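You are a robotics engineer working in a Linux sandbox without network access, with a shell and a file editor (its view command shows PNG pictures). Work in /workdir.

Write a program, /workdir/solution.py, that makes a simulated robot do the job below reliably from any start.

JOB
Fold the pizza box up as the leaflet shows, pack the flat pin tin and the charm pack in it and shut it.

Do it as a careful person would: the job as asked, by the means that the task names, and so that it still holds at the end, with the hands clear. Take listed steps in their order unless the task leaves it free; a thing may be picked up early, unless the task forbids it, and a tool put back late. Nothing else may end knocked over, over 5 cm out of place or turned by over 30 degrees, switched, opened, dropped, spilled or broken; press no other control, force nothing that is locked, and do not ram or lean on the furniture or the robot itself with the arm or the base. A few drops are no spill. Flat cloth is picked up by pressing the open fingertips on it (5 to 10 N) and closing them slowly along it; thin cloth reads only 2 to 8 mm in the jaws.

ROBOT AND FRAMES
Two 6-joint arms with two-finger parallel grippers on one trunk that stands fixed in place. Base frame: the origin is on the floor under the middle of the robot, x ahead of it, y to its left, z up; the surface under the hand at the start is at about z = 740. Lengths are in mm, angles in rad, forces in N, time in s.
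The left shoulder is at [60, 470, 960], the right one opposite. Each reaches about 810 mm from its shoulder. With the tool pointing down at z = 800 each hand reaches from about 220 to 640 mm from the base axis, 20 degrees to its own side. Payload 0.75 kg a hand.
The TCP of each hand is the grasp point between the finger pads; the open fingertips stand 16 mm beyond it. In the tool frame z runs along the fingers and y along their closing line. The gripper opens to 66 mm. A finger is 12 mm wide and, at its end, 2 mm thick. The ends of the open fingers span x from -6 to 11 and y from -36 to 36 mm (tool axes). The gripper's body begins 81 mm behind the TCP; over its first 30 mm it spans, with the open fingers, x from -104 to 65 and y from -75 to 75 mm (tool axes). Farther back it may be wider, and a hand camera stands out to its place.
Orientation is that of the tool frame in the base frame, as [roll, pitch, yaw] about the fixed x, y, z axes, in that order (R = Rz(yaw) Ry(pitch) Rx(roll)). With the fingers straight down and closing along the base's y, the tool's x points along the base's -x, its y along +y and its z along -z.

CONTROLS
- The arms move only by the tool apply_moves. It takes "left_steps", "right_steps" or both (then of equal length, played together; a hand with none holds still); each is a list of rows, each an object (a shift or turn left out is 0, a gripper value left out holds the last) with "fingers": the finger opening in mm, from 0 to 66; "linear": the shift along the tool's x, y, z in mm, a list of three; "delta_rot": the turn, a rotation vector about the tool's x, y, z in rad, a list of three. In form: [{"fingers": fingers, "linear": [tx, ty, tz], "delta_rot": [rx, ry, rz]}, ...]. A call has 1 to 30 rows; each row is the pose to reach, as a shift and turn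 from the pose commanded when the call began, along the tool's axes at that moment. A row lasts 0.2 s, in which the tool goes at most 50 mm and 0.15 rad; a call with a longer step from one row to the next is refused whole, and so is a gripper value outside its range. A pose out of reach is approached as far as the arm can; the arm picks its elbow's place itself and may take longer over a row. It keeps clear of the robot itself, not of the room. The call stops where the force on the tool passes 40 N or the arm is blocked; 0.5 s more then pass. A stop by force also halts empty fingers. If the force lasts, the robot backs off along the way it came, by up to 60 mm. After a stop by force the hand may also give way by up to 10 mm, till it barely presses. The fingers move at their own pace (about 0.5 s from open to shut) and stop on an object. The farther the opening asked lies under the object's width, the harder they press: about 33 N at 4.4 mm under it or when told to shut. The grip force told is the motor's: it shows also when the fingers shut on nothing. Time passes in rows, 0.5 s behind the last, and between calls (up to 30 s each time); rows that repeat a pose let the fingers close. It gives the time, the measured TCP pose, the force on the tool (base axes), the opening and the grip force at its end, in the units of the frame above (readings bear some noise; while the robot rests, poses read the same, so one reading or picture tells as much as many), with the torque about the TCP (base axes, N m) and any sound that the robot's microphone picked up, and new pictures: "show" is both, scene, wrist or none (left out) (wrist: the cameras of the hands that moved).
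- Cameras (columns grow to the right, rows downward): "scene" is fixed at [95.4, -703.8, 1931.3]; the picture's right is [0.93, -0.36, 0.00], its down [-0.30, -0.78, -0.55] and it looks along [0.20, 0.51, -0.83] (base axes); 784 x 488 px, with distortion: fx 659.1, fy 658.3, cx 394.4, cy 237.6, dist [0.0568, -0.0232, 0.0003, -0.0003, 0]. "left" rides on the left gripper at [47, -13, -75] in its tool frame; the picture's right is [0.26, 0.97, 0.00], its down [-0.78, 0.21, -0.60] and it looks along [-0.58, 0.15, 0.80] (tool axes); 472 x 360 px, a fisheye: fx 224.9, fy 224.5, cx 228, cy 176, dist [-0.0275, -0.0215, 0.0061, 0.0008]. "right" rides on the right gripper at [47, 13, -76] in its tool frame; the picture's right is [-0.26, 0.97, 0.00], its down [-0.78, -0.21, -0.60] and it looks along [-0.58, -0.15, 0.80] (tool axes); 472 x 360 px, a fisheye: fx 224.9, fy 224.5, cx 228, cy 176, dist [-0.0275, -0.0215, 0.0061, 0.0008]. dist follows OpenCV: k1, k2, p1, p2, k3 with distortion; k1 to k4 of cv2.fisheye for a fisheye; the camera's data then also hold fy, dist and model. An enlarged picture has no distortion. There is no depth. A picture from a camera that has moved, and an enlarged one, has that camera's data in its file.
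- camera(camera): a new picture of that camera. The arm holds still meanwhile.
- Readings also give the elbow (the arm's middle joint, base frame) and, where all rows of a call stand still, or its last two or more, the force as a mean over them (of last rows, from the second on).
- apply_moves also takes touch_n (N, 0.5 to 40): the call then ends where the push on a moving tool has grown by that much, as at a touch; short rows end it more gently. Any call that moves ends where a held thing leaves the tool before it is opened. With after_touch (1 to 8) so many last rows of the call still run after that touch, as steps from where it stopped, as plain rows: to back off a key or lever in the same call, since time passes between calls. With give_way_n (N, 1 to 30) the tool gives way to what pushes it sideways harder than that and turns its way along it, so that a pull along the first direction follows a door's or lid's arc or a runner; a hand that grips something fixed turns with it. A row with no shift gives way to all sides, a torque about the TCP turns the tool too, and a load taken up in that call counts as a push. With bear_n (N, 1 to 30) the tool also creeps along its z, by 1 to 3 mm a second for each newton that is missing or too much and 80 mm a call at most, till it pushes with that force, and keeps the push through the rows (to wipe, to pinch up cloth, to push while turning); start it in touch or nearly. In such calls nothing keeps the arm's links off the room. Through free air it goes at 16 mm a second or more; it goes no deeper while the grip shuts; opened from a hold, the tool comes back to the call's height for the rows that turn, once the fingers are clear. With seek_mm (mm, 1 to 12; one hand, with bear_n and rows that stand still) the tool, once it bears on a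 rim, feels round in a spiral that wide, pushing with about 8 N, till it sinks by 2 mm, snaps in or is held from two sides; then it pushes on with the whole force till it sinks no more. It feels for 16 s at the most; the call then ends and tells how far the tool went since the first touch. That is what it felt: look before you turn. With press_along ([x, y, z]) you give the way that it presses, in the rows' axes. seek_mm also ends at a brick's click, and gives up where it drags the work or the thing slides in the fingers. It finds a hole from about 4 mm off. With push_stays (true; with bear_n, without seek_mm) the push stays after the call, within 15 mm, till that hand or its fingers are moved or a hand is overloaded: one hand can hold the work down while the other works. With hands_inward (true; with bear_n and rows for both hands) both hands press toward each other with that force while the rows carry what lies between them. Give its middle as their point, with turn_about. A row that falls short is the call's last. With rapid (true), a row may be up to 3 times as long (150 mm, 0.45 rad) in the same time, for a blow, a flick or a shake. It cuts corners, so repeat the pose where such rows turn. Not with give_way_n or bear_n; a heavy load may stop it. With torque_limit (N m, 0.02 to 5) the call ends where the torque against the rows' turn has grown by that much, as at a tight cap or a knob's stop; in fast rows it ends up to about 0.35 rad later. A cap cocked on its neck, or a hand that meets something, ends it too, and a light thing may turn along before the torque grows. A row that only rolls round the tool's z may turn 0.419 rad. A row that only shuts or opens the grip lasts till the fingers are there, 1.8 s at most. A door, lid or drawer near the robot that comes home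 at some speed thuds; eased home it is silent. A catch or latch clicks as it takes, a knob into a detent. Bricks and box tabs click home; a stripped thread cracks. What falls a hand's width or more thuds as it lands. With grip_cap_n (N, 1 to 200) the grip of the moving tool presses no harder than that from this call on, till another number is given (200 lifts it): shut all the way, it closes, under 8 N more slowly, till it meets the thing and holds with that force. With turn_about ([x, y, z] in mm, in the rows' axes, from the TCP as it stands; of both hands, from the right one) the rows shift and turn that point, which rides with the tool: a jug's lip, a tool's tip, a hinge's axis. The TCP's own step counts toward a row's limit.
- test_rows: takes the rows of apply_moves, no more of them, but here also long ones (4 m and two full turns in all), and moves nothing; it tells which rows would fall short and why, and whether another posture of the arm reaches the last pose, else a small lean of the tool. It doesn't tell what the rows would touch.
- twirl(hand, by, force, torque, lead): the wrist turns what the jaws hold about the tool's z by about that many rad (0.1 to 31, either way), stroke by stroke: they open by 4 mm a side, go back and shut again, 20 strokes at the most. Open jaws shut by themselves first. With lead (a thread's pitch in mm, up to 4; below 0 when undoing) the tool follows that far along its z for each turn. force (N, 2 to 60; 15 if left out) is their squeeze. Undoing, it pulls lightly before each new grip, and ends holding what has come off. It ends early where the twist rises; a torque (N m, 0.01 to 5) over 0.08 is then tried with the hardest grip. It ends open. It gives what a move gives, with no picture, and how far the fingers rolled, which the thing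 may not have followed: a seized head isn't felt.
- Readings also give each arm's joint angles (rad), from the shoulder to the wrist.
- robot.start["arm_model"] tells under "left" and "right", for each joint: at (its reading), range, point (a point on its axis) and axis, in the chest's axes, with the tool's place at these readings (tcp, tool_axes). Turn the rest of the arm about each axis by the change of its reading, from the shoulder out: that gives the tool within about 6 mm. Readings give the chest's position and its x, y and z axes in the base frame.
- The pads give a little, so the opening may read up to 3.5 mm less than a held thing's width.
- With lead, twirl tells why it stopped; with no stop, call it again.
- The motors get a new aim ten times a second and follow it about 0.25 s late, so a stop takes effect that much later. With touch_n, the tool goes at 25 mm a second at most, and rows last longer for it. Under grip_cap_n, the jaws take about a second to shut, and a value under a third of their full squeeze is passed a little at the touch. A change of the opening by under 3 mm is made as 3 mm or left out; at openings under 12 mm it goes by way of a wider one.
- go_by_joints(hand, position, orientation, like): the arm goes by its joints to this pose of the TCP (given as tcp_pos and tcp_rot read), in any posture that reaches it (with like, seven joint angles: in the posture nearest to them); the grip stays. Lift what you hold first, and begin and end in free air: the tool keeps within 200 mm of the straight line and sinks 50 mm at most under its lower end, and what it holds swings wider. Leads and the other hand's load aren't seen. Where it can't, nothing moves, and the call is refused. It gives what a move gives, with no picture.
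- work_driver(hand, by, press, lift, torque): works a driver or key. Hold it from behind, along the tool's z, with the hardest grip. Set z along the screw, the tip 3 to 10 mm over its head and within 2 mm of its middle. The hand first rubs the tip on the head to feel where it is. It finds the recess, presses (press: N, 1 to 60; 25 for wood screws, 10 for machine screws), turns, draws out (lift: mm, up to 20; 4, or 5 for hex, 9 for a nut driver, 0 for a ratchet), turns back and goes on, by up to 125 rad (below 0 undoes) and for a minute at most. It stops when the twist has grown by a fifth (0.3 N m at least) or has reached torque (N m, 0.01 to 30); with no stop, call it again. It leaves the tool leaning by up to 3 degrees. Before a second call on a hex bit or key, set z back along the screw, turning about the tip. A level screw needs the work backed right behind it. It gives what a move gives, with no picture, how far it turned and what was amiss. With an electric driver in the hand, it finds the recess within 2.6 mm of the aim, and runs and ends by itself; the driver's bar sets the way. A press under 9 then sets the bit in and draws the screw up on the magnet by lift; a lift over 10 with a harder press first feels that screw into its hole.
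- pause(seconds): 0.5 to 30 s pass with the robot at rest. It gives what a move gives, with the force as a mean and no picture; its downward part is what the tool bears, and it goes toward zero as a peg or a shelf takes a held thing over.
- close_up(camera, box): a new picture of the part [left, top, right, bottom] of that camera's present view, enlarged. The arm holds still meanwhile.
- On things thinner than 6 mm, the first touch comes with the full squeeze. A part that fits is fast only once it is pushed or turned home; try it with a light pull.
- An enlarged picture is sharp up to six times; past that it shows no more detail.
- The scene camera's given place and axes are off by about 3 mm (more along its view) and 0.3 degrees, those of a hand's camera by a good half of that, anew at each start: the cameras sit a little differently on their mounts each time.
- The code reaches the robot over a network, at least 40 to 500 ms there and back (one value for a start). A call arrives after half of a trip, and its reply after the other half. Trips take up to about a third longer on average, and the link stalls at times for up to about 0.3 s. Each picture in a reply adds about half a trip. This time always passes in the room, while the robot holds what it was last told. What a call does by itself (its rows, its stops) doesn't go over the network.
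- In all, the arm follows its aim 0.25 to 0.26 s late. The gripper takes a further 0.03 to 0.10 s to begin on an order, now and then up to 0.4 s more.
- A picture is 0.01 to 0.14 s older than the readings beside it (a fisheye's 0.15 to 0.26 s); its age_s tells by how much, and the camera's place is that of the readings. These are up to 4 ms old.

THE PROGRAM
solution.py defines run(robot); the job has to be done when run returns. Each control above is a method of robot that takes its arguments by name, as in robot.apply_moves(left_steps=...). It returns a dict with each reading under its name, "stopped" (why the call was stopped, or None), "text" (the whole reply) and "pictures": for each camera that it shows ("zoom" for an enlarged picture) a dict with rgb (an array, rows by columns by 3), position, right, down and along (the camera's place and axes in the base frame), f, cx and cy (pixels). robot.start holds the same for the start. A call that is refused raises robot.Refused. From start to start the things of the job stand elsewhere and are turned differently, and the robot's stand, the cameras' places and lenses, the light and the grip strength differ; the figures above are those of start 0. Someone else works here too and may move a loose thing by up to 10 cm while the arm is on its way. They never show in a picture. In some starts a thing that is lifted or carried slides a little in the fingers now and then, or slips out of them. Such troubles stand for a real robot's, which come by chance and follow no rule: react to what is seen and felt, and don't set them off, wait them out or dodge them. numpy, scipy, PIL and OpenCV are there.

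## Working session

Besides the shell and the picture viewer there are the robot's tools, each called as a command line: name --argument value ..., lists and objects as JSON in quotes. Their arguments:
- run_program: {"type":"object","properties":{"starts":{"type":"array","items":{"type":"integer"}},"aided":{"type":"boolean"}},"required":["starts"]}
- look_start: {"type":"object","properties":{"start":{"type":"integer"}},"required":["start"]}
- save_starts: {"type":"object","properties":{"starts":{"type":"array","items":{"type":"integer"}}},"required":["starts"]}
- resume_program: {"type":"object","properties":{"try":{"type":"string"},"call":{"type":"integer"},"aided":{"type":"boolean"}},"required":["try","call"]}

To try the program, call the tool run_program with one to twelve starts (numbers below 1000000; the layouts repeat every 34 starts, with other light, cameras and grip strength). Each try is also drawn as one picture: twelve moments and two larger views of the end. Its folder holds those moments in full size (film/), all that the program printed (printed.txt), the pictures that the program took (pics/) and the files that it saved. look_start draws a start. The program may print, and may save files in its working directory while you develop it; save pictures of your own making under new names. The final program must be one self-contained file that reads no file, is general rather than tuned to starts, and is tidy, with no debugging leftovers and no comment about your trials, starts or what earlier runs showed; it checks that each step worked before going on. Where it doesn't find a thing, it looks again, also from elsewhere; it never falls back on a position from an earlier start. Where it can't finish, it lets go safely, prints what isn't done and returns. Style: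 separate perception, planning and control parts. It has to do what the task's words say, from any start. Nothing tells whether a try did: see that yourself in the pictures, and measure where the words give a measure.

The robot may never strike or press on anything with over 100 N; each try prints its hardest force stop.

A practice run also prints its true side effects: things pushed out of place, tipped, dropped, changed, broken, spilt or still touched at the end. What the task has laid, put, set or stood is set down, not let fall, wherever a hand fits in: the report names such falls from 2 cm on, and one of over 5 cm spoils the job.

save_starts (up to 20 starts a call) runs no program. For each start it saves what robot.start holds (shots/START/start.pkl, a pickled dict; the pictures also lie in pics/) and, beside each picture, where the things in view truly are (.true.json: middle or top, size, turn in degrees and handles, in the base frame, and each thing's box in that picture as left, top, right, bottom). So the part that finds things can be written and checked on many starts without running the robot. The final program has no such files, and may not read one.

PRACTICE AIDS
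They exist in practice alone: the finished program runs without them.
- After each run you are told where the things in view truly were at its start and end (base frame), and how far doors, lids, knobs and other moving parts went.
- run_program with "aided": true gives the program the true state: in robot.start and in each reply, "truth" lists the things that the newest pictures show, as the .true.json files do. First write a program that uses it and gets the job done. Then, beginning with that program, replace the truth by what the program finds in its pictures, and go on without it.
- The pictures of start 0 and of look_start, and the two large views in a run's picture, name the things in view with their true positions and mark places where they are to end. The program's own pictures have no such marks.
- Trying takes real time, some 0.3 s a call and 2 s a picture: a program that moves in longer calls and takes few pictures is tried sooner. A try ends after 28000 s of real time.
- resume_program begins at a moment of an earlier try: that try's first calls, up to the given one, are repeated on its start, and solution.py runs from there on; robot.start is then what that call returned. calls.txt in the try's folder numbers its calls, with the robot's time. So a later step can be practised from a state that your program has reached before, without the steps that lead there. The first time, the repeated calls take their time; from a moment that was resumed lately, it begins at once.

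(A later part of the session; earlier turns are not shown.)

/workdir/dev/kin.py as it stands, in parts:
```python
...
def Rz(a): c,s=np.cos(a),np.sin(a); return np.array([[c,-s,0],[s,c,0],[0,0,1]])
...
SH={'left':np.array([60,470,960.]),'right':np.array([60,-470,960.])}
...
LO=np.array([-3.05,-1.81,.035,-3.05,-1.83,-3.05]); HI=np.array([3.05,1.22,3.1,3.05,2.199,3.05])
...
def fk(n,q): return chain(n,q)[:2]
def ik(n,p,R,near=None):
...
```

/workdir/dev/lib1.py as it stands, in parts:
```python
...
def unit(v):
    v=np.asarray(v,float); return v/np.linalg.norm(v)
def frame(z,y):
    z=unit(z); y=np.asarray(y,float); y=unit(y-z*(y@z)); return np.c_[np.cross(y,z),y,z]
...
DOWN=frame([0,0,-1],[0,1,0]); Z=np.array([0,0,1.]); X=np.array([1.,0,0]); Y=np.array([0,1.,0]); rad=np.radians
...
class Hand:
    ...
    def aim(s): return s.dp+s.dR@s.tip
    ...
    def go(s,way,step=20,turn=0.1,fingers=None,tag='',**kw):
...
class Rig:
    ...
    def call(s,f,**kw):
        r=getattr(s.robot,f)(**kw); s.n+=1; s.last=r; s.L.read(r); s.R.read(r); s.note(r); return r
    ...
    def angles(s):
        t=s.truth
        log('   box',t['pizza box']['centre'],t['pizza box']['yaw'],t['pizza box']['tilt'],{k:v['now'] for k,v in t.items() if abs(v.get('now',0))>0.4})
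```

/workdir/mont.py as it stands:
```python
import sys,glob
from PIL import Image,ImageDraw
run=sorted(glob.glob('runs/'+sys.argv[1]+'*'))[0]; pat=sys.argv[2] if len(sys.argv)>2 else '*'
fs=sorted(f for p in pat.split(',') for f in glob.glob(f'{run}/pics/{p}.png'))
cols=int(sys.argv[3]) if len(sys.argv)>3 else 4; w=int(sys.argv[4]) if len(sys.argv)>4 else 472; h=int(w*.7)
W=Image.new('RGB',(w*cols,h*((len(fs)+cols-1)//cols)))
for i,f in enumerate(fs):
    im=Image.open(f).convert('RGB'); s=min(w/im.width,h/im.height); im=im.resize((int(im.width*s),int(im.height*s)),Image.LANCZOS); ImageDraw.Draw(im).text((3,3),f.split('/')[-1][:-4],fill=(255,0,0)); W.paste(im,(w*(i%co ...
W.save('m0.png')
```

View /workdir/m0.png

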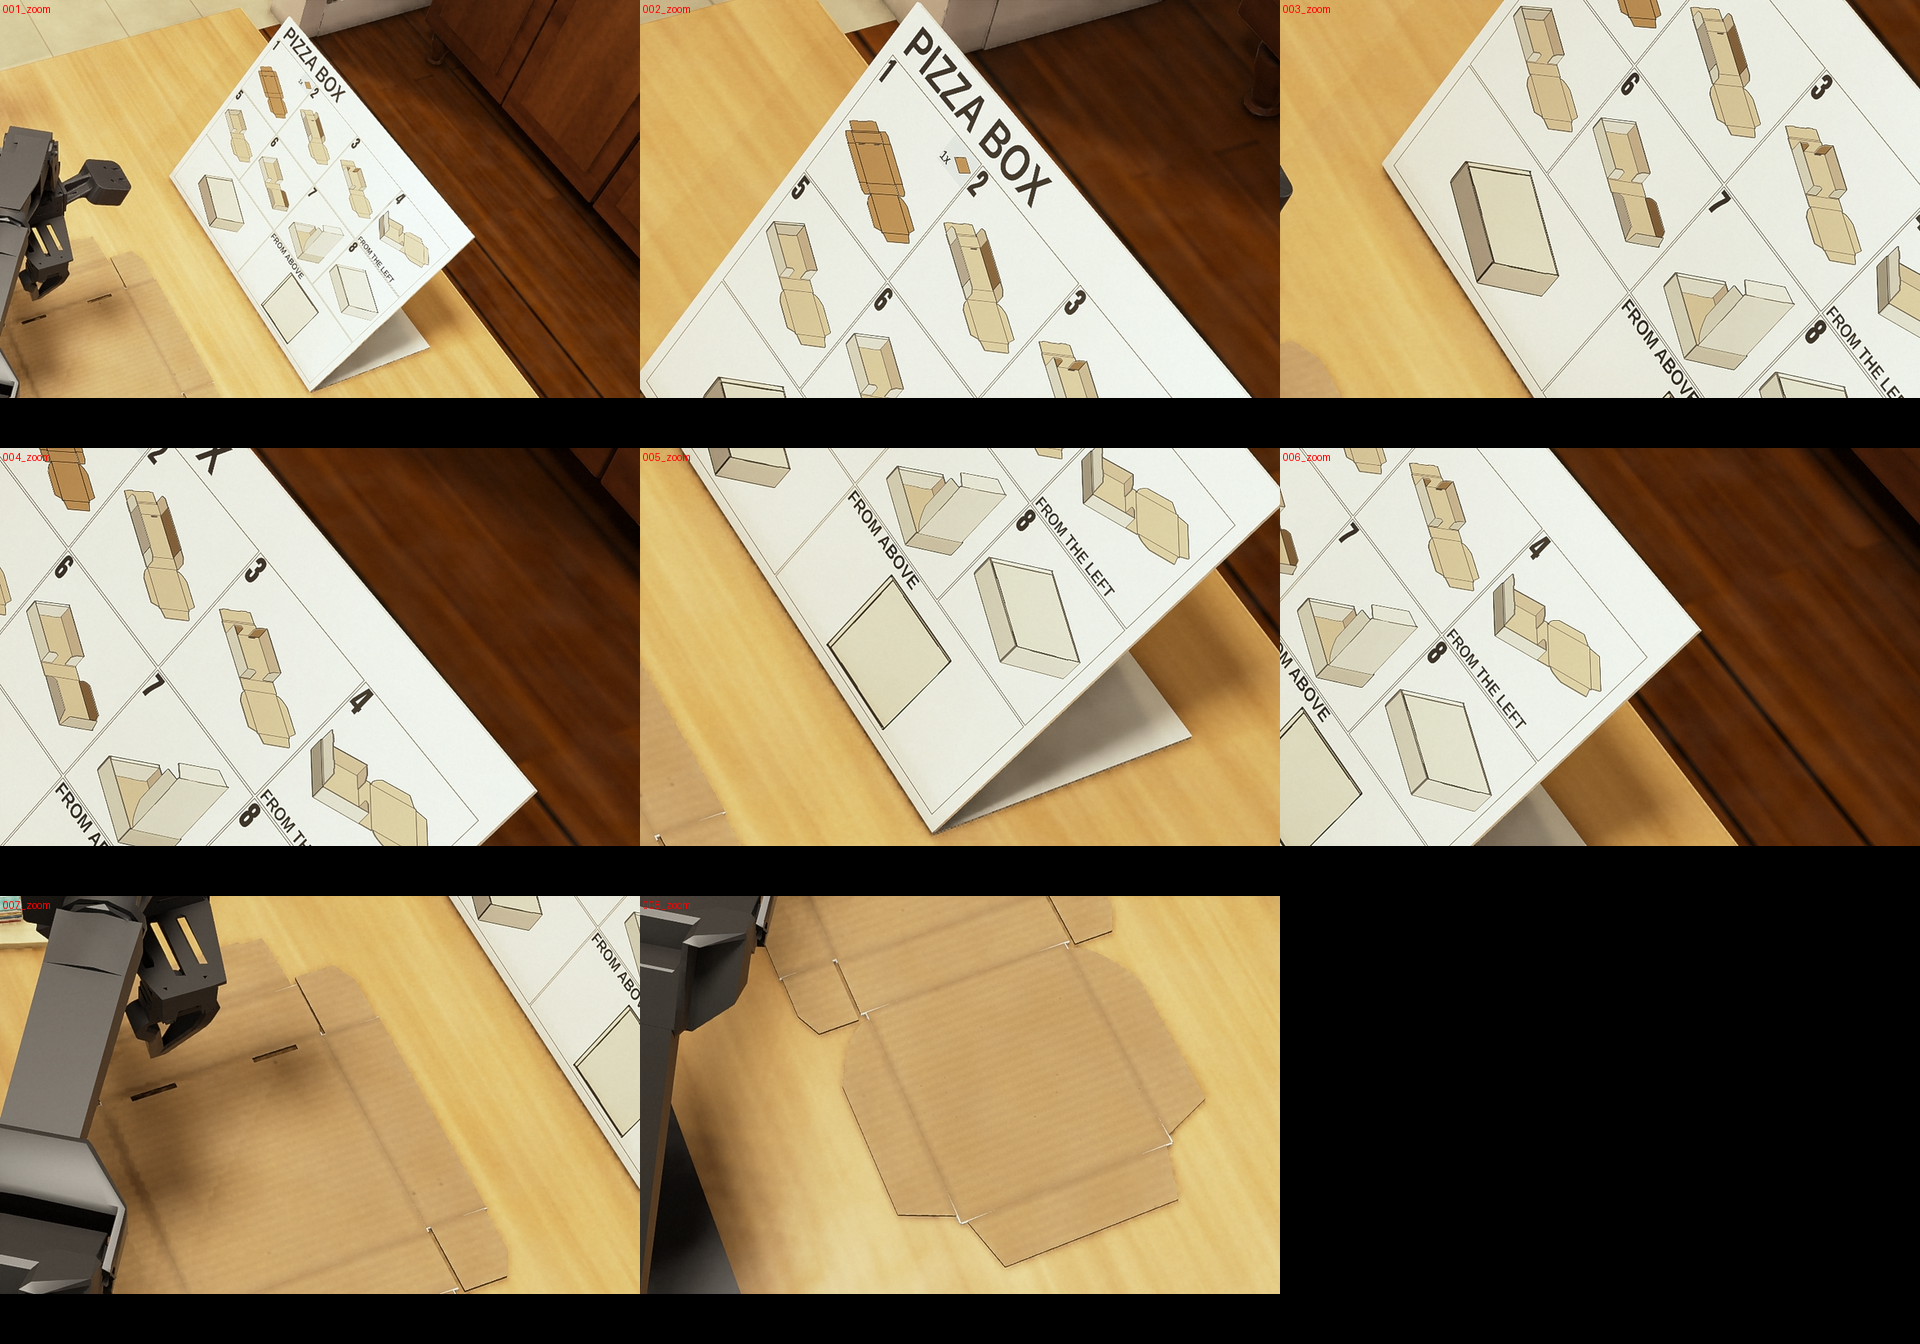

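```bash
cd /workdir && for r in 008 009 010 011 012 013 014; do ls runs/$r*/pics | grep -c png; done; python3 mont.py 014 '*_right,*_left' 4 472; cat runs/014_start22/log.txt | cut -c1-200
```

```text
10
14
24
21
21
14
20
#1 r jump aim [-122.9 -170.6  130. ] err [0. 0. 0.] rot [0. 0. 0.] F [10.8  5.6 -3.4] o 66.0  
#2 l jump aim [-33.5  46.  111.5] err [0. 0. 0.] rot [0. 0. 0.] F [-9.   9.4  2.2] o 66.0  
#3 l  aim [-30.  40.  20.] err [0.6 0.8 0.3] rot [0.  0.1 0.1] F [-8.1  8.8  4.3] o 0.0  
#4 l near aim [-30.  40.   3.] err [ 0.1  0.1 -0.1] rot [ 0.  0. -0.] F [-8.   9.3  6.3] o 0.0  
#5 l bear aim [-30.  40.   3.] err [ 0.2  0.6 -4.5] rot [ 0.4 -0.   0.1] F [-5.8  5.8 15.6] o 0.0  
#6 l bear aim [-30.   40.   -1.5] err [ 0.3  0.5 -0.1] rot [ 0.4 -0.1 -0.1] F [-10.   12.2  21.2] o 0.0  
#7 r  aim [-120. -163.   20.] err [-0.8 -0.1  0.4] rot [-0.1  0.1  0.2] F [-4.2 -3.9  4.9] o 66.0  
#8 r touch aim [-120. -163.   -2.] err [ 0.1 -0.2  5.8] rot [ 0.2  0.3 -0.5] F [-11.9 -18.7  29.1] o 65.0  
#9 r  aim [-120.  -152.     2.8] err [1.6 0.4 3.3] rot [ 0.  -0.4  0. ] F [-2.6 -4.  -3.5] o 66.0  
#10 r bear aim [-120.  -152.     2.8] err [0.8 2.4 4.2] rot [ 0.2 -0.3 -0.1] F [-3.6 -2.6 -3.3] o 66.0  
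#11 r bear aim [-120.  -149.6    2.8] err [1.3 2.9 5. ] rot [ 0.4 -0.4  0.1] F [-3.5 -4.  -2.3] o 66.0  
#12 r bear aim [-120.  -146.7    2.8] err [0.8 4.3 6.3] rot [ 0.6 -0.4  0.2] F [-3.8 -4.  -1.4] o 66.0  
#13 r bear aim [-120.  -142.3    2.8] err [0.8 4.6 7.4] rot [ 0.7 -0.5  0.1] F [-5.3 -4.7  0.4] o 66.0  
#14 r bear aim [-120.  -137.7    2.8] err [2.5 5.2 9.5] rot [ 1.1 -0.9  0.3] F [-4.7 -5.2  1.9] o 66.0  
#15 r bear aim [-120.  -132.5    2.8] err [ 3.5  6.2 11.4] rot [ 1.2 -1.1  0.3] F [-6.  -4.7  4.2] o 66.0  
#16 r  aim [-120.  -126.3    2.8] err [ 3.4  6.3 13. ] rot [ 1.3 -1.2  0.3] F [-6.1 -6.   4.6] o 66.0  
   box [440.0, -41.0, 741.0] -180.0 0 {}
#17 r lift 4 aim [-120.  -126.1   19.8] err [-2.5  3.5  0.7] rot [0.4 0.3 0.3] F [ 7.4  5.4 -9. ] o 66.0  
   box [440.0, -41.0, 741.0] -180.0 0 {}
#18 r lift 10 aim [-120.  -125.4   25.8] err [-2.6  2.7  0.3] rot [0.4 0.3 0.3] F [ 9.   4.9 -9.2] o 66.0  
   box [440.0, -41.0, 741.0] -180.0 0 {}
#19 r lift 20 aim [-120.  -122.8   35.5] err [-0.6  2.6 -0. ] rot [0.  0.1 0.3] F [ 0.2 -0.8 -7. ] o 66.0  
   box [440.0, -41.0, 741.0] -180.0 0 {}
#20 r lift 30 aim [-120.  -118.6   44.6] err [-1.3  2.  -1.8] rot [0.1 0.1 0.2] F [-2.3 -2.  -7.3] o 66.0  
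   box [440.0, -41.0, 741.0] -180.0 0 {}
#21 r back aim [-120.  -143.6   44.6] err [-0.7  0.5 -0.7] rot [0.3 0.  0.1] F [ 7.9  6.5 -7.5] o 66.0  
   box [440.0, -41.0, 741.0] -180.0 0 {}
#22 r  aim [-120.  -165.    16.8] err [-0.6  0.4  0.3] rot [0.  0.  0.1] F [3.1 1.3 4.1] o 66.0  
#23 r  aim [-120.  -130.    16.8] err [ 0.2 -0.2 -0.6] rot [ 0.1  0.1 -0.2] F [-6.  -6.   5.6] o 66.0  
   box [440.0, -41.0, 741.0] -180.0 0 {}
#24 r push 45 aim [-120.   -95.7   38.5] err [ 0.7  0.1 -0.1] rot [-0.1  0.2 -0.1] F [ 0.1 -1.2 -8. ] o 66.0  
   box [440.0, -41.0, 741.0] -180.0 0 {}
#25 r back aim [-120.  -103.8   18.9] err [-1.  -0.4 -0.5] rot [0.1 0.  0.1] F [1.5 1.9 3.5] o 66.0  
   box [440.0, -41.0, 741.0] -180.0 0 {}
#26 r push 70 aim [-120.   -83.6   47.7] err [ 0.3 -0.1 -0. ] rot [-0.1  0.1 -0. ] F [-0.7 -2.3 -7.2] o 66.0  
   box [440.0, -41.0, 741.0] -180.0 0 {}
#27 r back aim [-120.  -103.8   18.9] err [ 0.3  0.1 -0.4] rot [0.3 0.1 0.2] F [2.2 3.4 4.1] o 66.0  
   box [440.0, -41.0, 741.0] -180.0 0 {}
#28 r push 90 aim [-120.   -71.8   50.8] err [-0.5 -0.4 -0.6] rot [ 0.   0.1 -0.1] F [-6.6 -7.3  3.9] o 66.0  
   box [440.0, -41.0, 741.0] -180.0 0 {}
#29 r back aim [-120.  -100.6   30.7] err [0.  0.8 0.2] rot [0.2 0.  0.2] F [1.7 3.3 4.5] o 66.0  
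   box [440.0, -41.0, 741.0] -180.0 0 {}
#30 r push 120 aim [-120.   -53.9   47.6] err [ 0.1  0.5 -0.9] rot [ 0.  -0.1 -0.1] F [-6.4 -7.9  3.8] o 66.0  
   box [440.0, -41.0, 741.0] -180.0 0 {}
#31 r back aim [-120.   -88.9   44.6] err [-0.   0.3  0.2] rot [0.1 0.1 0.2] F [ 7.6  8.  -7.7] o 66.0  
   box [440.0, -41.0, 741.0] -180.0 0 {}
   box [440.0, -41.0, 741.0] -180.0 0 {}
```

View /workdir/m0.png

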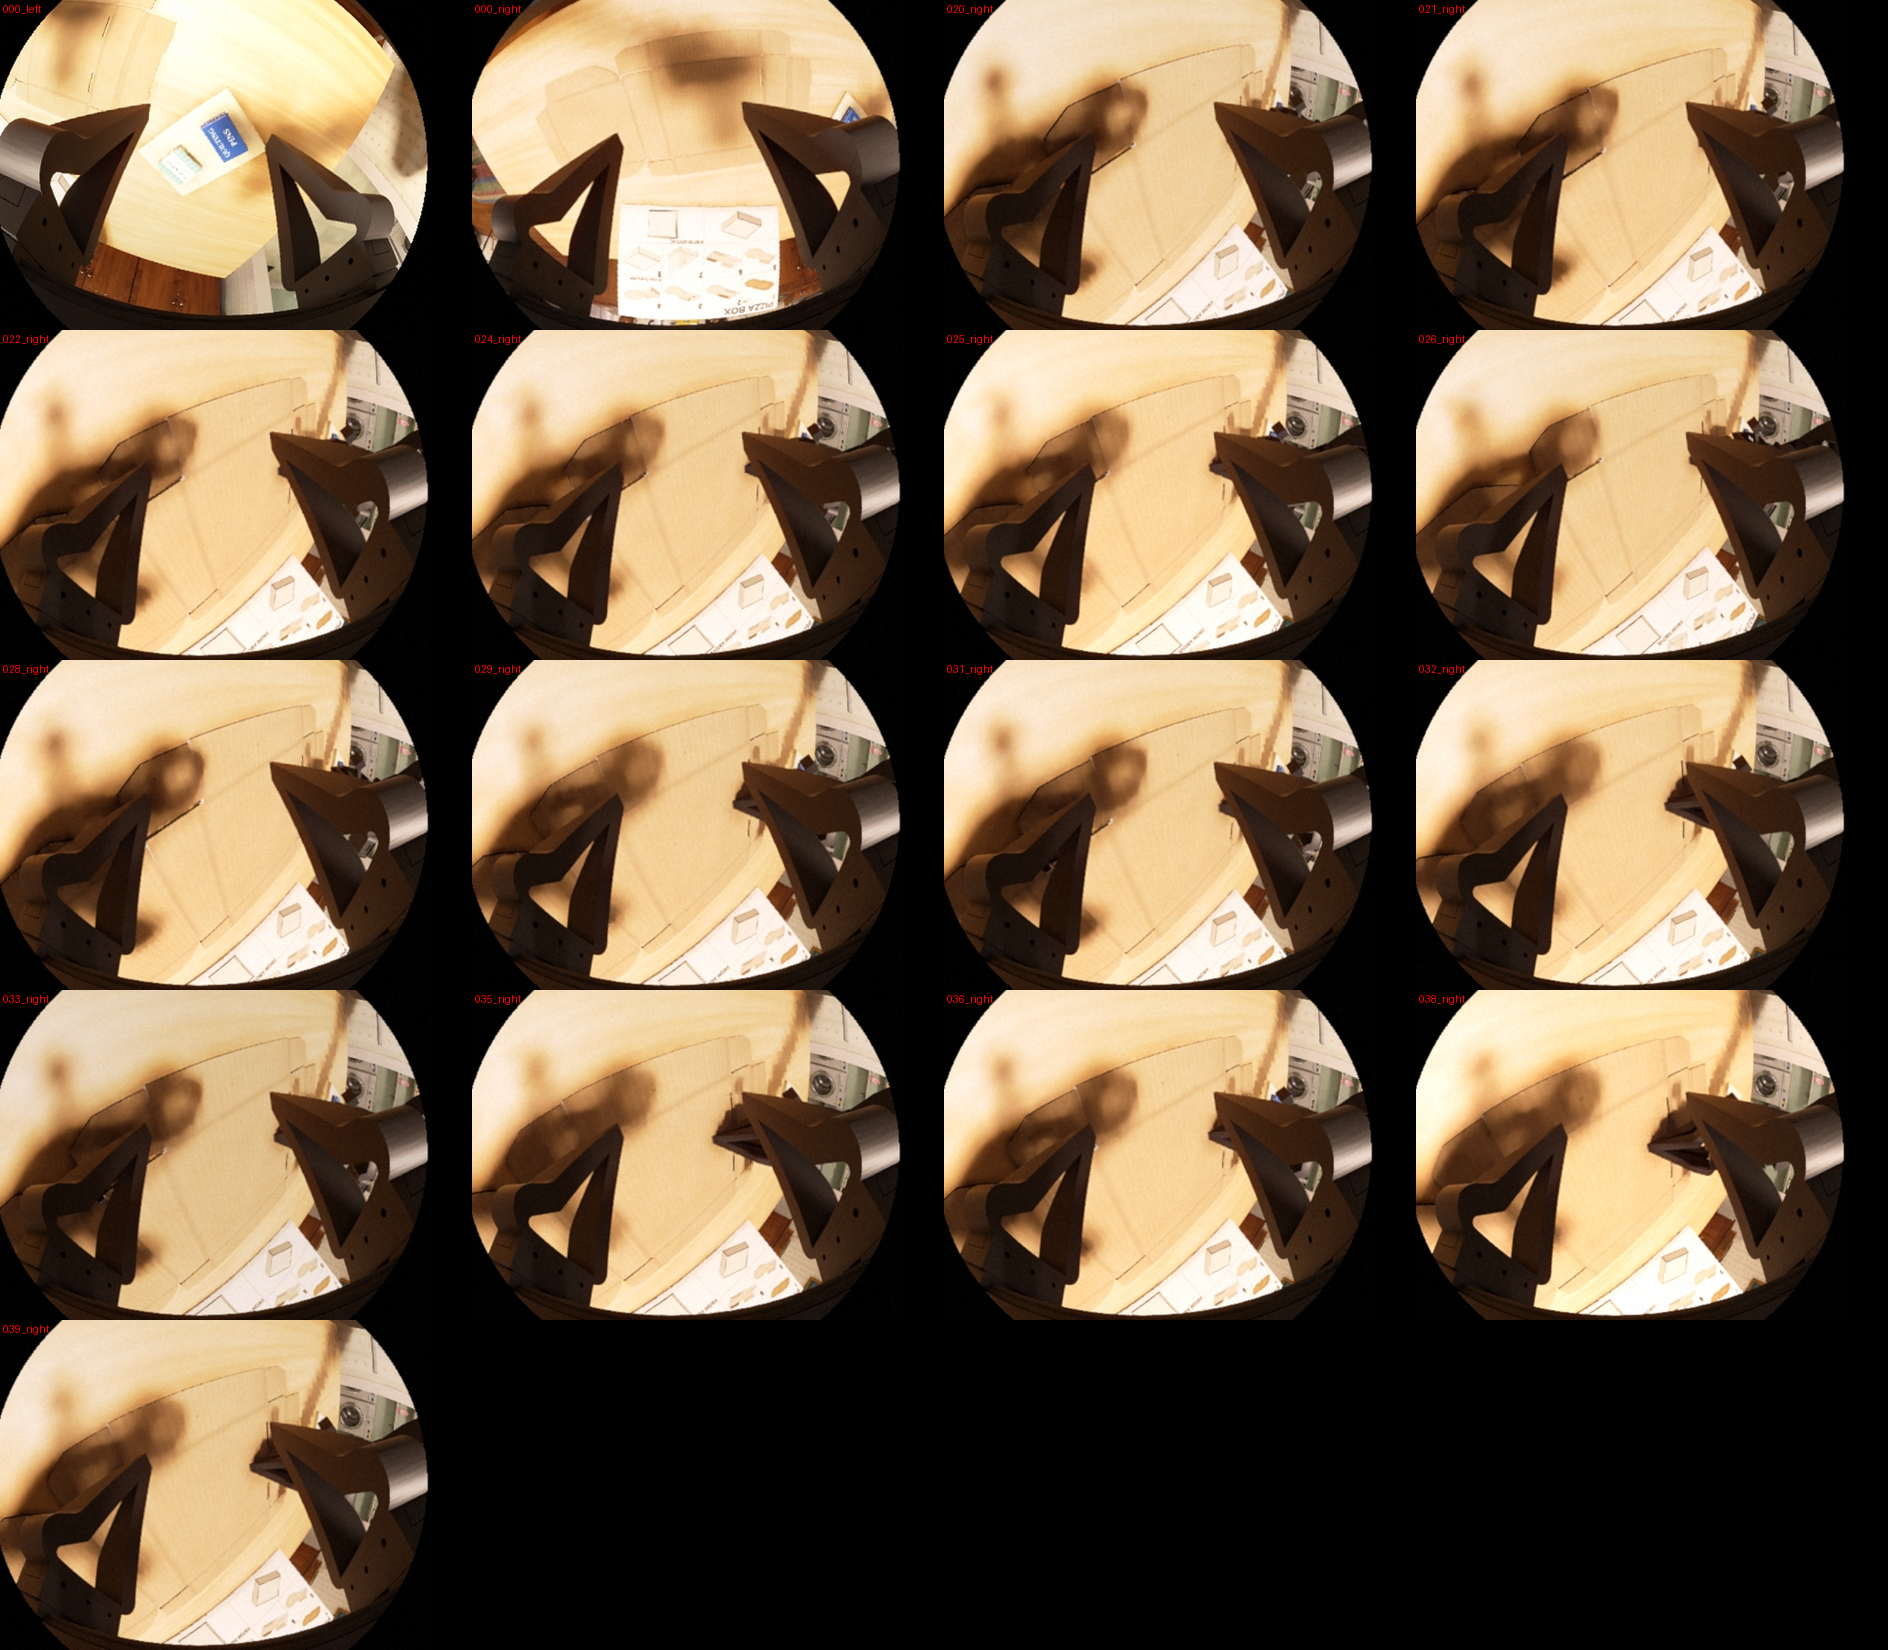

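```bash
cd /workdir && cat > dev/e6.py <<'EOF'
def run(robot):
    g=Rig(robot); L,R=g.L,g.R
    o=np.array(g.truth['pizza box']['centre'],float); o[2]=740; g.o=o
    rng=np.random.default_rng(1); data=[]
    L.go([(np.array([300,380,950.]),DOWN)],step=45)
    for H in (R,L):
        k=0; sg=1 if H is R else -1
        while k<26:
            p=o+[rng.uniform(-130,90),rng.uniform(-230,130) if H is R else rng.uniform(-80,170),rng.uniform(70,170)]
            u=unit((p-SH[H.name])*[1,1,0]); az=np.arctan2(u[1],u[0])+rng.uniform(-1.0,1.0); t=rad(rng.uniform(-5,55))
            z=np.array([np.sin(t)*np.cos(az),np.sin(t)*np.sin(az),-np.cos(t)])
            A=frame(z,[-np.sin(az),np.cos(az),0])@Rz(rng.uniform(-1.6,1.6))
            q=ik(H.name,p-A@H.tip,A)
            if np.linalg.norm(fk(H.name,q)[0]-(p-A@H.tip))>.5 or q[2]<.5 or (q<LO+.2).any() or (q>HI-.2).any() or abs(q[3])>1.7 or q[4]<.35 or abs(q[5])>2.4: continue
            c=p+A@[47,0,-91]; al=A@[-.58,0,.8]
            if al[2]>-.5: continue
            hit=c-al*(c[2]-740)/al[2]-o
            if abs(hit[0])>150 or not -330<hit[1]<190: continue
            back=p-A[:,2]*130
            if back[0]<300 and back[2]<940: continue
            H.go([(H.aim*[1,1,0]+[0,0,max(H.aim[2],860)],),(p*[1,1,0]+[0,0,max(p[2],860)],A),(p+rng.uniform(-8,8,3),),(p,)],step=45,turn=.13)
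            r=g.call('pause',seconds=.5)
            r=g.call('camera',camera=H.name)
            data.append(dict(hand=H.name,q=H.q.copy(),p=H.p.copy(),R=H.R.copy(),sgn=H.sgn.copy(),cp=H.cp.copy(),cR=H.cR.copy(),F=H.F.copy(),pic=r['pictures'][H.name],o=o))
            k+=1
        H.go([(H.aim*[1,1,0]+[0,0,900],),(np.array([330,-380*sg,950.]),DOWN)],step=45)
    g.angles()
    pickle.dump(data,open('data.pkl','wb'))
EOF
cat dev/kin.py dev/lib1.py dev/e6.py > solution.py
```

```text
(no output)
```

run_program --starts '[22,0,5]' --aided true

```text
start 22: the program ran to its end; ended at 281 s after 159 calls; force stops 0; side effects: none; picture: runs/015_start22/film.png
truly, at the start (base frame, mm): pizza box middle [440.0, -40.0, 741.0], turned -180.0 degrees; flat pin tin middle [493.0, 300.0, 756.0], turned -125.0 degrees; pizza box inside top [440.0, -42.0, 743.0], turned -180.0 degrees; charm pack middle [574.0, 252.0, 756.0], turned -116.0 degrees; pizza box inner wall middle [440.0, 136.0, 741.0], turned to 0.0 degrees (shut 90.0, open 0.0); notions board middle [533.0, 276.0, 744.0], turned -121.0 degrees; pizza box wall top middle [440.0, 109.0, 741.0], turned to -0.0 degrees (shut 90.0, open 0.0); pizza box right side middle [324.0, -40.0, 741.0], turned to 0.0 degrees (shut 90.0, open 0.0); pizza box right back ear middle [324.0, -161.0, 741.0], turned to 0.0 degrees (shut 90.0, open 0.0); pizza box front wall middle [440.0, 81.0, 741.0], turned to -0.0 degrees (shut 90.0, open 0.0); pizza box back wall middle [440.0, -162.0, 741.0], turned to -0.0 degrees (shut 90.0, open 0.0); pizza box right front ear middle [324.0, 82.0, 741.0], turned to -0.0 degrees (shut 90.0, open 0.0); pizza box left front ear middle [556.0, 82.0, 741.0],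 turned to -0.0 degrees (shut 90.0, open 0.0); pizza box right lid wing middle [334.0, -281.0, 741.0], turned to 0.0 degrees (shut 90.0, open 0.0); pizza box lid middle [440.0, -278.0, 741.0], turned to 0.0 degrees (shut 90.0, open 0.0); pizza box left side middle [556.0, -40.0, 741.0], turned to 0.0 degrees (shut 90.0, open 0.0)
truly, at the end (base frame, mm): pizza box middle [440.0, -40.0, 741.0], turned -180.0 degrees; flat pin tin middle [493.0, 300.0, 756.0], turned -125.0 degrees; pizza box inside top [440.0, -42.0, 743.0], turned -180.0 degrees; charm pack middle [574.0, 252.0, 756.0], turned -116.0 degrees; pizza box right lid wing middle [334.0, -281.0, 741.0], turned to 0.0 degrees (shut 90.0, open 0.0); pizza box lid flap middle [440.0, -389.0, 741.0], turned to 0.0 degrees (shut 90.0, open 0.0); pizza box lid middle [440.0, -278.0, 741.0], turned to 0.0 degrees (shut 90.0, open 0.0); pizza box right back ear middle [324.0, -161.0, 741.0], turned to 0.0 degrees (shut 90.0, open 0.0); notions board middle [533.0, 276.0, 744.0], turned -121.0 degrees; pizza box left lid wing middle [546.0, -281.0, 741.0], turned to 0.0 degrees (shut 90.0, open 0.0); pizza box back wall middle [440.0, -162.0, 741.0], turned to -0.0 degrees (shut 90.0, open 0.0); pizza box inner wall middle [440.0, 136.0, 741.0], turned to 0.0 degrees (shut 90.0, open 0.0); pizza box wall top middle [440.0, 109.0, 741.0], turned to -0.0 degrees (shut 90.0, open 0.0); pizza box right front ear middle [324.0, 82.0, 741.0], turned to -0.0 degrees (shut 90.0, open 0.0); pizza box left back ear middle [556.0, -161.0, 741.0], turned to 0.0 degrees (shut 90.0, open 0.0); pizza box front wall middle [440.0, 81.0, 741.0], turned to -0.0 degrees (shut 90.0, open 0.0)
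truly, parts that move: pizza box inner wall turns from 90 (shut) to 0 (open) degrees: 0 at the start, 0 to 0 on the way, 0 at the end; pizza box wall top turns from 90 (shut) to 0 (open) degrees: -0 at the start, -0 to -0 on the way, -0 at the end; pizza box right side turns from 90 (shut) to 0 (open) degrees: 0 at the start, 0 to 0 on the way, 0 at the end; pizza box right back ear turns from 90 (shut) to 0 (open) degrees: 0 at the start, 0 to 0 on the way, 0 at the end; pizza box front wall turns from 90 (shut) to 0 (open) degrees: -0 at the start, -0 to -0 on the way, -0 at the end; pizza box back wall turns from 90 (shut) to 0 (open) degrees: -0 at the start, -0 to -0 on the way, -0 at the end; pizza box right front ear turns from 90 (shut) to 0 (open) degrees: -0 at the start, -0 to -0 on the way, -0 at the end; pizza box left front ear turns from 90 (shut) to 0 (open) degrees: -0 at the start, -0 to -0 on the way, -0 at the end

start 0: the program ran to its end; ended at 274 s after 159 calls; force stops 0; side effects: none; picture: runs/015_start0/film.png
truly, at the start (base frame, mm): pizza box middle [440.0, -40.0, 741.0], turned 180.0 degrees; flat pin tin middle [358.0, 365.0, 756.0], turned 158.0 degrees; pizza box inside top [440.0, -42.0, 743.0], turned 180.0 degrees; charm pack middle [329.0, 275.0, 756.0], turned 167.0 degrees; pizza box right side middle [324.0, -40.0, 741.0], turned to 0.0 degrees (shut 90.0, open 0.0); pizza box right front ear middle [324.0, 82.0, 741.0], turned to -0.0 degrees (shut 90.0, open 0.0); pizza box right back ear middle [324.0, -161.0, 741.0], turned to 0.0 degrees (shut 90.0, open 0.0); pizza box front wall middle [440.0, 81.0, 741.0], turned to -0.0 degrees (shut 90.0, open 0.0); pizza box back wall middle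 [440.0, -162.0, 741.0], turned to -0.0 degrees (shut 90.0, open 0.0); pizza box wall top middle [440.0, 109.0, 741.0], turned to -0.0 degrees (shut 90.0, open 0.0); pizza box inner wall middle [440.0, 136.0, 741.0], turned to 0.0 degrees (shut 90.0, open 0.0); pizza box left side middle [556.0, -40.0, 741.0], turned to 0.0 degrees (shut 90.0, open 0.0); pizza box left front ear middle [556.0, 82.0, 741.0], turned to -0.0 degrees (shut 90.0, open 0.0); notions board middle [343.0, 320.0, 744.0], turned 162.0 degrees; pizza box left back ear middle [556.0, -161.0, 741.0], turned to 0.0 degrees (shut 90.0, open 0.0); pizza box right lid wing middle [334.0, -281.0, 741.0], turned to 0.0 degrees (shut 90.0, open 0.0)
truly, at the end (base frame, mm): pizza box middle [440.0, -40.0, 741.0], turned 180.0 degrees; flat pin tin middle [358.0, 365.0, 756.0], turned 158.0 degrees; pizza box inside top [440.0, -42.0, 743.0], turned 180.0 degrees; charm pack middle [329.0, 275.0, 756.0], turned 167.0 degrees; notions board middle [343.0, 320.0, 744.0], turned 162.0 degrees; pizza box right lid wing middle [334.0, -281.0, 741.0], turned to 0.0 degrees (shut 90.0, open 0.0); pizza box lid flap middle [440.0, -389.0, 741.0], turned to 0.0 degrees (shut 90.0, open 0.0); pizza box lid middle [440.0, -278.0, 741.0], turned to 0.0 degrees (shut 90.0, open 0.0); pizza box right back ear middle [324.0, -161.0, 741.0], turned to 0.0 degrees (shut 90.0, open 0.0); pizza box left lid wing middle [546.0, -281.0, 741.0], turned to 0.0 degrees (shut 90.0, open 0.0); pizza box back wall middle [440.0, -162.0, 741.0], turned to -0.0 degrees (shut 90.0, open 0.0); pizza box inner wall middle [440.0, 136.0, 741.0], turned to 0.0 degrees (shut 90.0, open 0.0); pizza box wall top middle [440.0, 109.0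, 741.0], turned to -0.0 degrees (shut 90.0, open 0.0); pizza box right front ear middle [324.0, 82.0, 741.0], turned to -0.0 degrees (shut 90.0, open 0.0); pizza box left back ear middle [556.0, -161.0, 741.0], turned to 0.0 degrees (shut 90.0, open 0.0); pizza box front wall middle [440.0, 81.0, 741.0], turned to -0.0 degrees (shut 90.0, open 0.0)
truly, parts that move: pizza box right side turns from 90 (shut) to 0 (open) degrees: 0 at the start, 0 to 0 on the way, 0 at the end; pizza box right front ear turns from 90 (shut) to 0 (open) degrees: -0 at the start, -0 to -0 on the way, -0 at the end; pizza box right back ear turns from 90 (shut) to 0 (open) degrees: 0 at the start, 0 to 0 on the way, 0 at the end; pizza box front wall turns from 90 (shut) to 0 (open) degrees: -0 at the start, -0 to -0 on the way, -0 at the end; pizza box back wall turns from 90 (shut) to 0 (open) degrees: -0 at the start, -0 to -0 on the way, -0 at the end; pizza box wall top turns from 90 (shut) to 0 (open) degrees: -0 at the start, -0 to -0 on the way, -0 at the end; pizza box inner wall turns from 90 (shut) to 0 (open) degrees: 0 at the start, 0 to 0 on the way, 0 at the end; pizza box left side turns from 90 (shut) to 0 (open) degrees: 0 at the start, 0 to 0 on the way, 0 at the end

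start 5: the program ran to its end; ended at 230 s after 159 calls; force stops 0; side effects: none; picture: runs/015_start5/film.png
truly, at the start (base frame, mm): pizza box middle [440.0, -140.0, 741.0], turned 180.0 degrees; flat pin tin middle [447.0, 266.0, 756.0], turned 148.0 degrees; pizza box inside top [440.0, -142.0, 743.0], turned 180.0 degrees; charm pack middle [403.0, 183.0, 756.0], turned 157.0 degrees; pizza box right side middle [324.0, -140.0, 741.0], turned to 0.0 degrees (shut 90.0, open 0.0); notions board middle [425.0, 224.0, 744.0], turned 152.0 degrees; pizza box inner wall middle [440.0, 36.0, 741.0], turned to 0.0 degrees (shut 90.0, open 0.0); pizza box right front ear middle [324.0, -18.0, 741.0], turned to -0.0 degrees (shut 90.0, open 0.0); pizza box right back ear middle [324.0, -261.0, 741.0], turned to 0.0 degrees (shut 90.0, open 0.0); pizza box wall top middle [440.0, 9.0, 741.0], turned to -0.0 degrees (shut 90.0, open 0.0); pizza box front wall middle [440.0, -19.0, 741.0], turned to -0.0 degrees (shut 90.0, open 0.0); pizza box back wall middle [440.0, -262.0, 741.0], turned to -0.0 degrees (shut 90.0, open 0.0); pizza box left side middle [556.0, -140.0, 741.0], turned to 0.0 degrees (shut 90.0, open 0.0); pizza box right lid wing middle [334.0, -381.0, 741.0], turned to 0.0 degrees (shut 90.0, open 0.0); pizza box left back ear middle [556.0, -261.0, 741.0], turned to 0.0 degrees (shut 90.0, open 0.0); pizza box left front ear middle [556.0, -18.0, 741.0], turned to -0.0 degrees (shut 90.0, open 0.0)
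truly, at the end (base frame, mm): pizza box middle [440.0, -140.0, 741.0], turned 180.0 degrees; flat pin tin middle [447.0, 266.0, 756.0], turned 148.0 degrees; pizza box inside top [440.0, -142.0, 743.0], turned 180.0 degrees; charm pack middle [403.0, 183.0, 756.0], turned 157.0 degrees; pizza box right lid wing middle [334.0, -381.0, 741.0], turned to 0.0 degrees (shut 90.0, open 0.0); pizza box lid middle [440.0, -378.0, 741.0], turned to 0.0 degrees (shut 90.0, open 0.0); pizza box right back ear middle [324.0, -261.0, 741.0], turned to 0.0 degrees (shut 90.0, open 0.0); pizza box lid flap middle [440.0, -489.0, 741.0], turned to 0.0 degrees (shut 90.0, open 0.0); pizza box back wall middle [440.0, -262.0, 741.0], turned to -0.0 degrees (shut 90.0, open 0.0); notions board middle [425.0, 224.0, 744.0], turned 152.0 degrees; pizza box left lid wing middle [546.0, -381.0, 741.0], turned to 0.0 degrees (shut 90.0, open 0.0); pizza box right side middle [324.0, -140.0, 741.0], turned to 0.0 degrees (shut 90.0, open 0.0); pizza box left back ear middle [556.0, -261.0, 741.0], turned to 0.0 degrees (shut 90.0, open 0.0); pizza box left side middle [556.0, -140.0, 741.0], turned to 0.0 degrees (shut 90.0, open 0.0); pizza box inner wall middle [440.0, 36.0, 741.0], turned to 0.0 degrees (shut 90.0, open 0.0); pizza box right front ear middle [324.0, -18.0, 741.0], turned to -0.0 degrees (shut 90.0, open 0.0)
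truly, parts that move: pizza box right side turns from 90 (shut) to 0 (open) degrees: 0 at the start, 0 to 0 on the way, 0 at the end; pizza box inner wall turns from 90 (shut) to 0 (open) degrees: 0 at the start, 0 to 0 on the way, 0 at the end; pizza box right front ear turns from 90 (shut) to 0 (open) degrees: -0 at the start, -0 to -0 on the way, -0 at the end; pizza box right back ear turns from 90 (shut) to 0 (open) degrees: 0 at the start, 0 to 0 on the way, 0 at the end; pizza box wall top turns from 90 (shut) to 0 (open) degrees: -0 at the start, -0 to -0 on the way, -0 at the end; pizza box front wall turns from 90 (shut) to 0 (open) degrees: -0 at the start, -0 to -0 on the way, -0 at the end; pizza box back wall turns from 90 (shut) to 0 (open) degrees: -0 at the start, -0 to -0 on the way, -0 at the end; pizza box left side turns from 90 (shut) to 0 (open) degrees: 0 at the start, 0 to 0 on the way, 0 at the end
```

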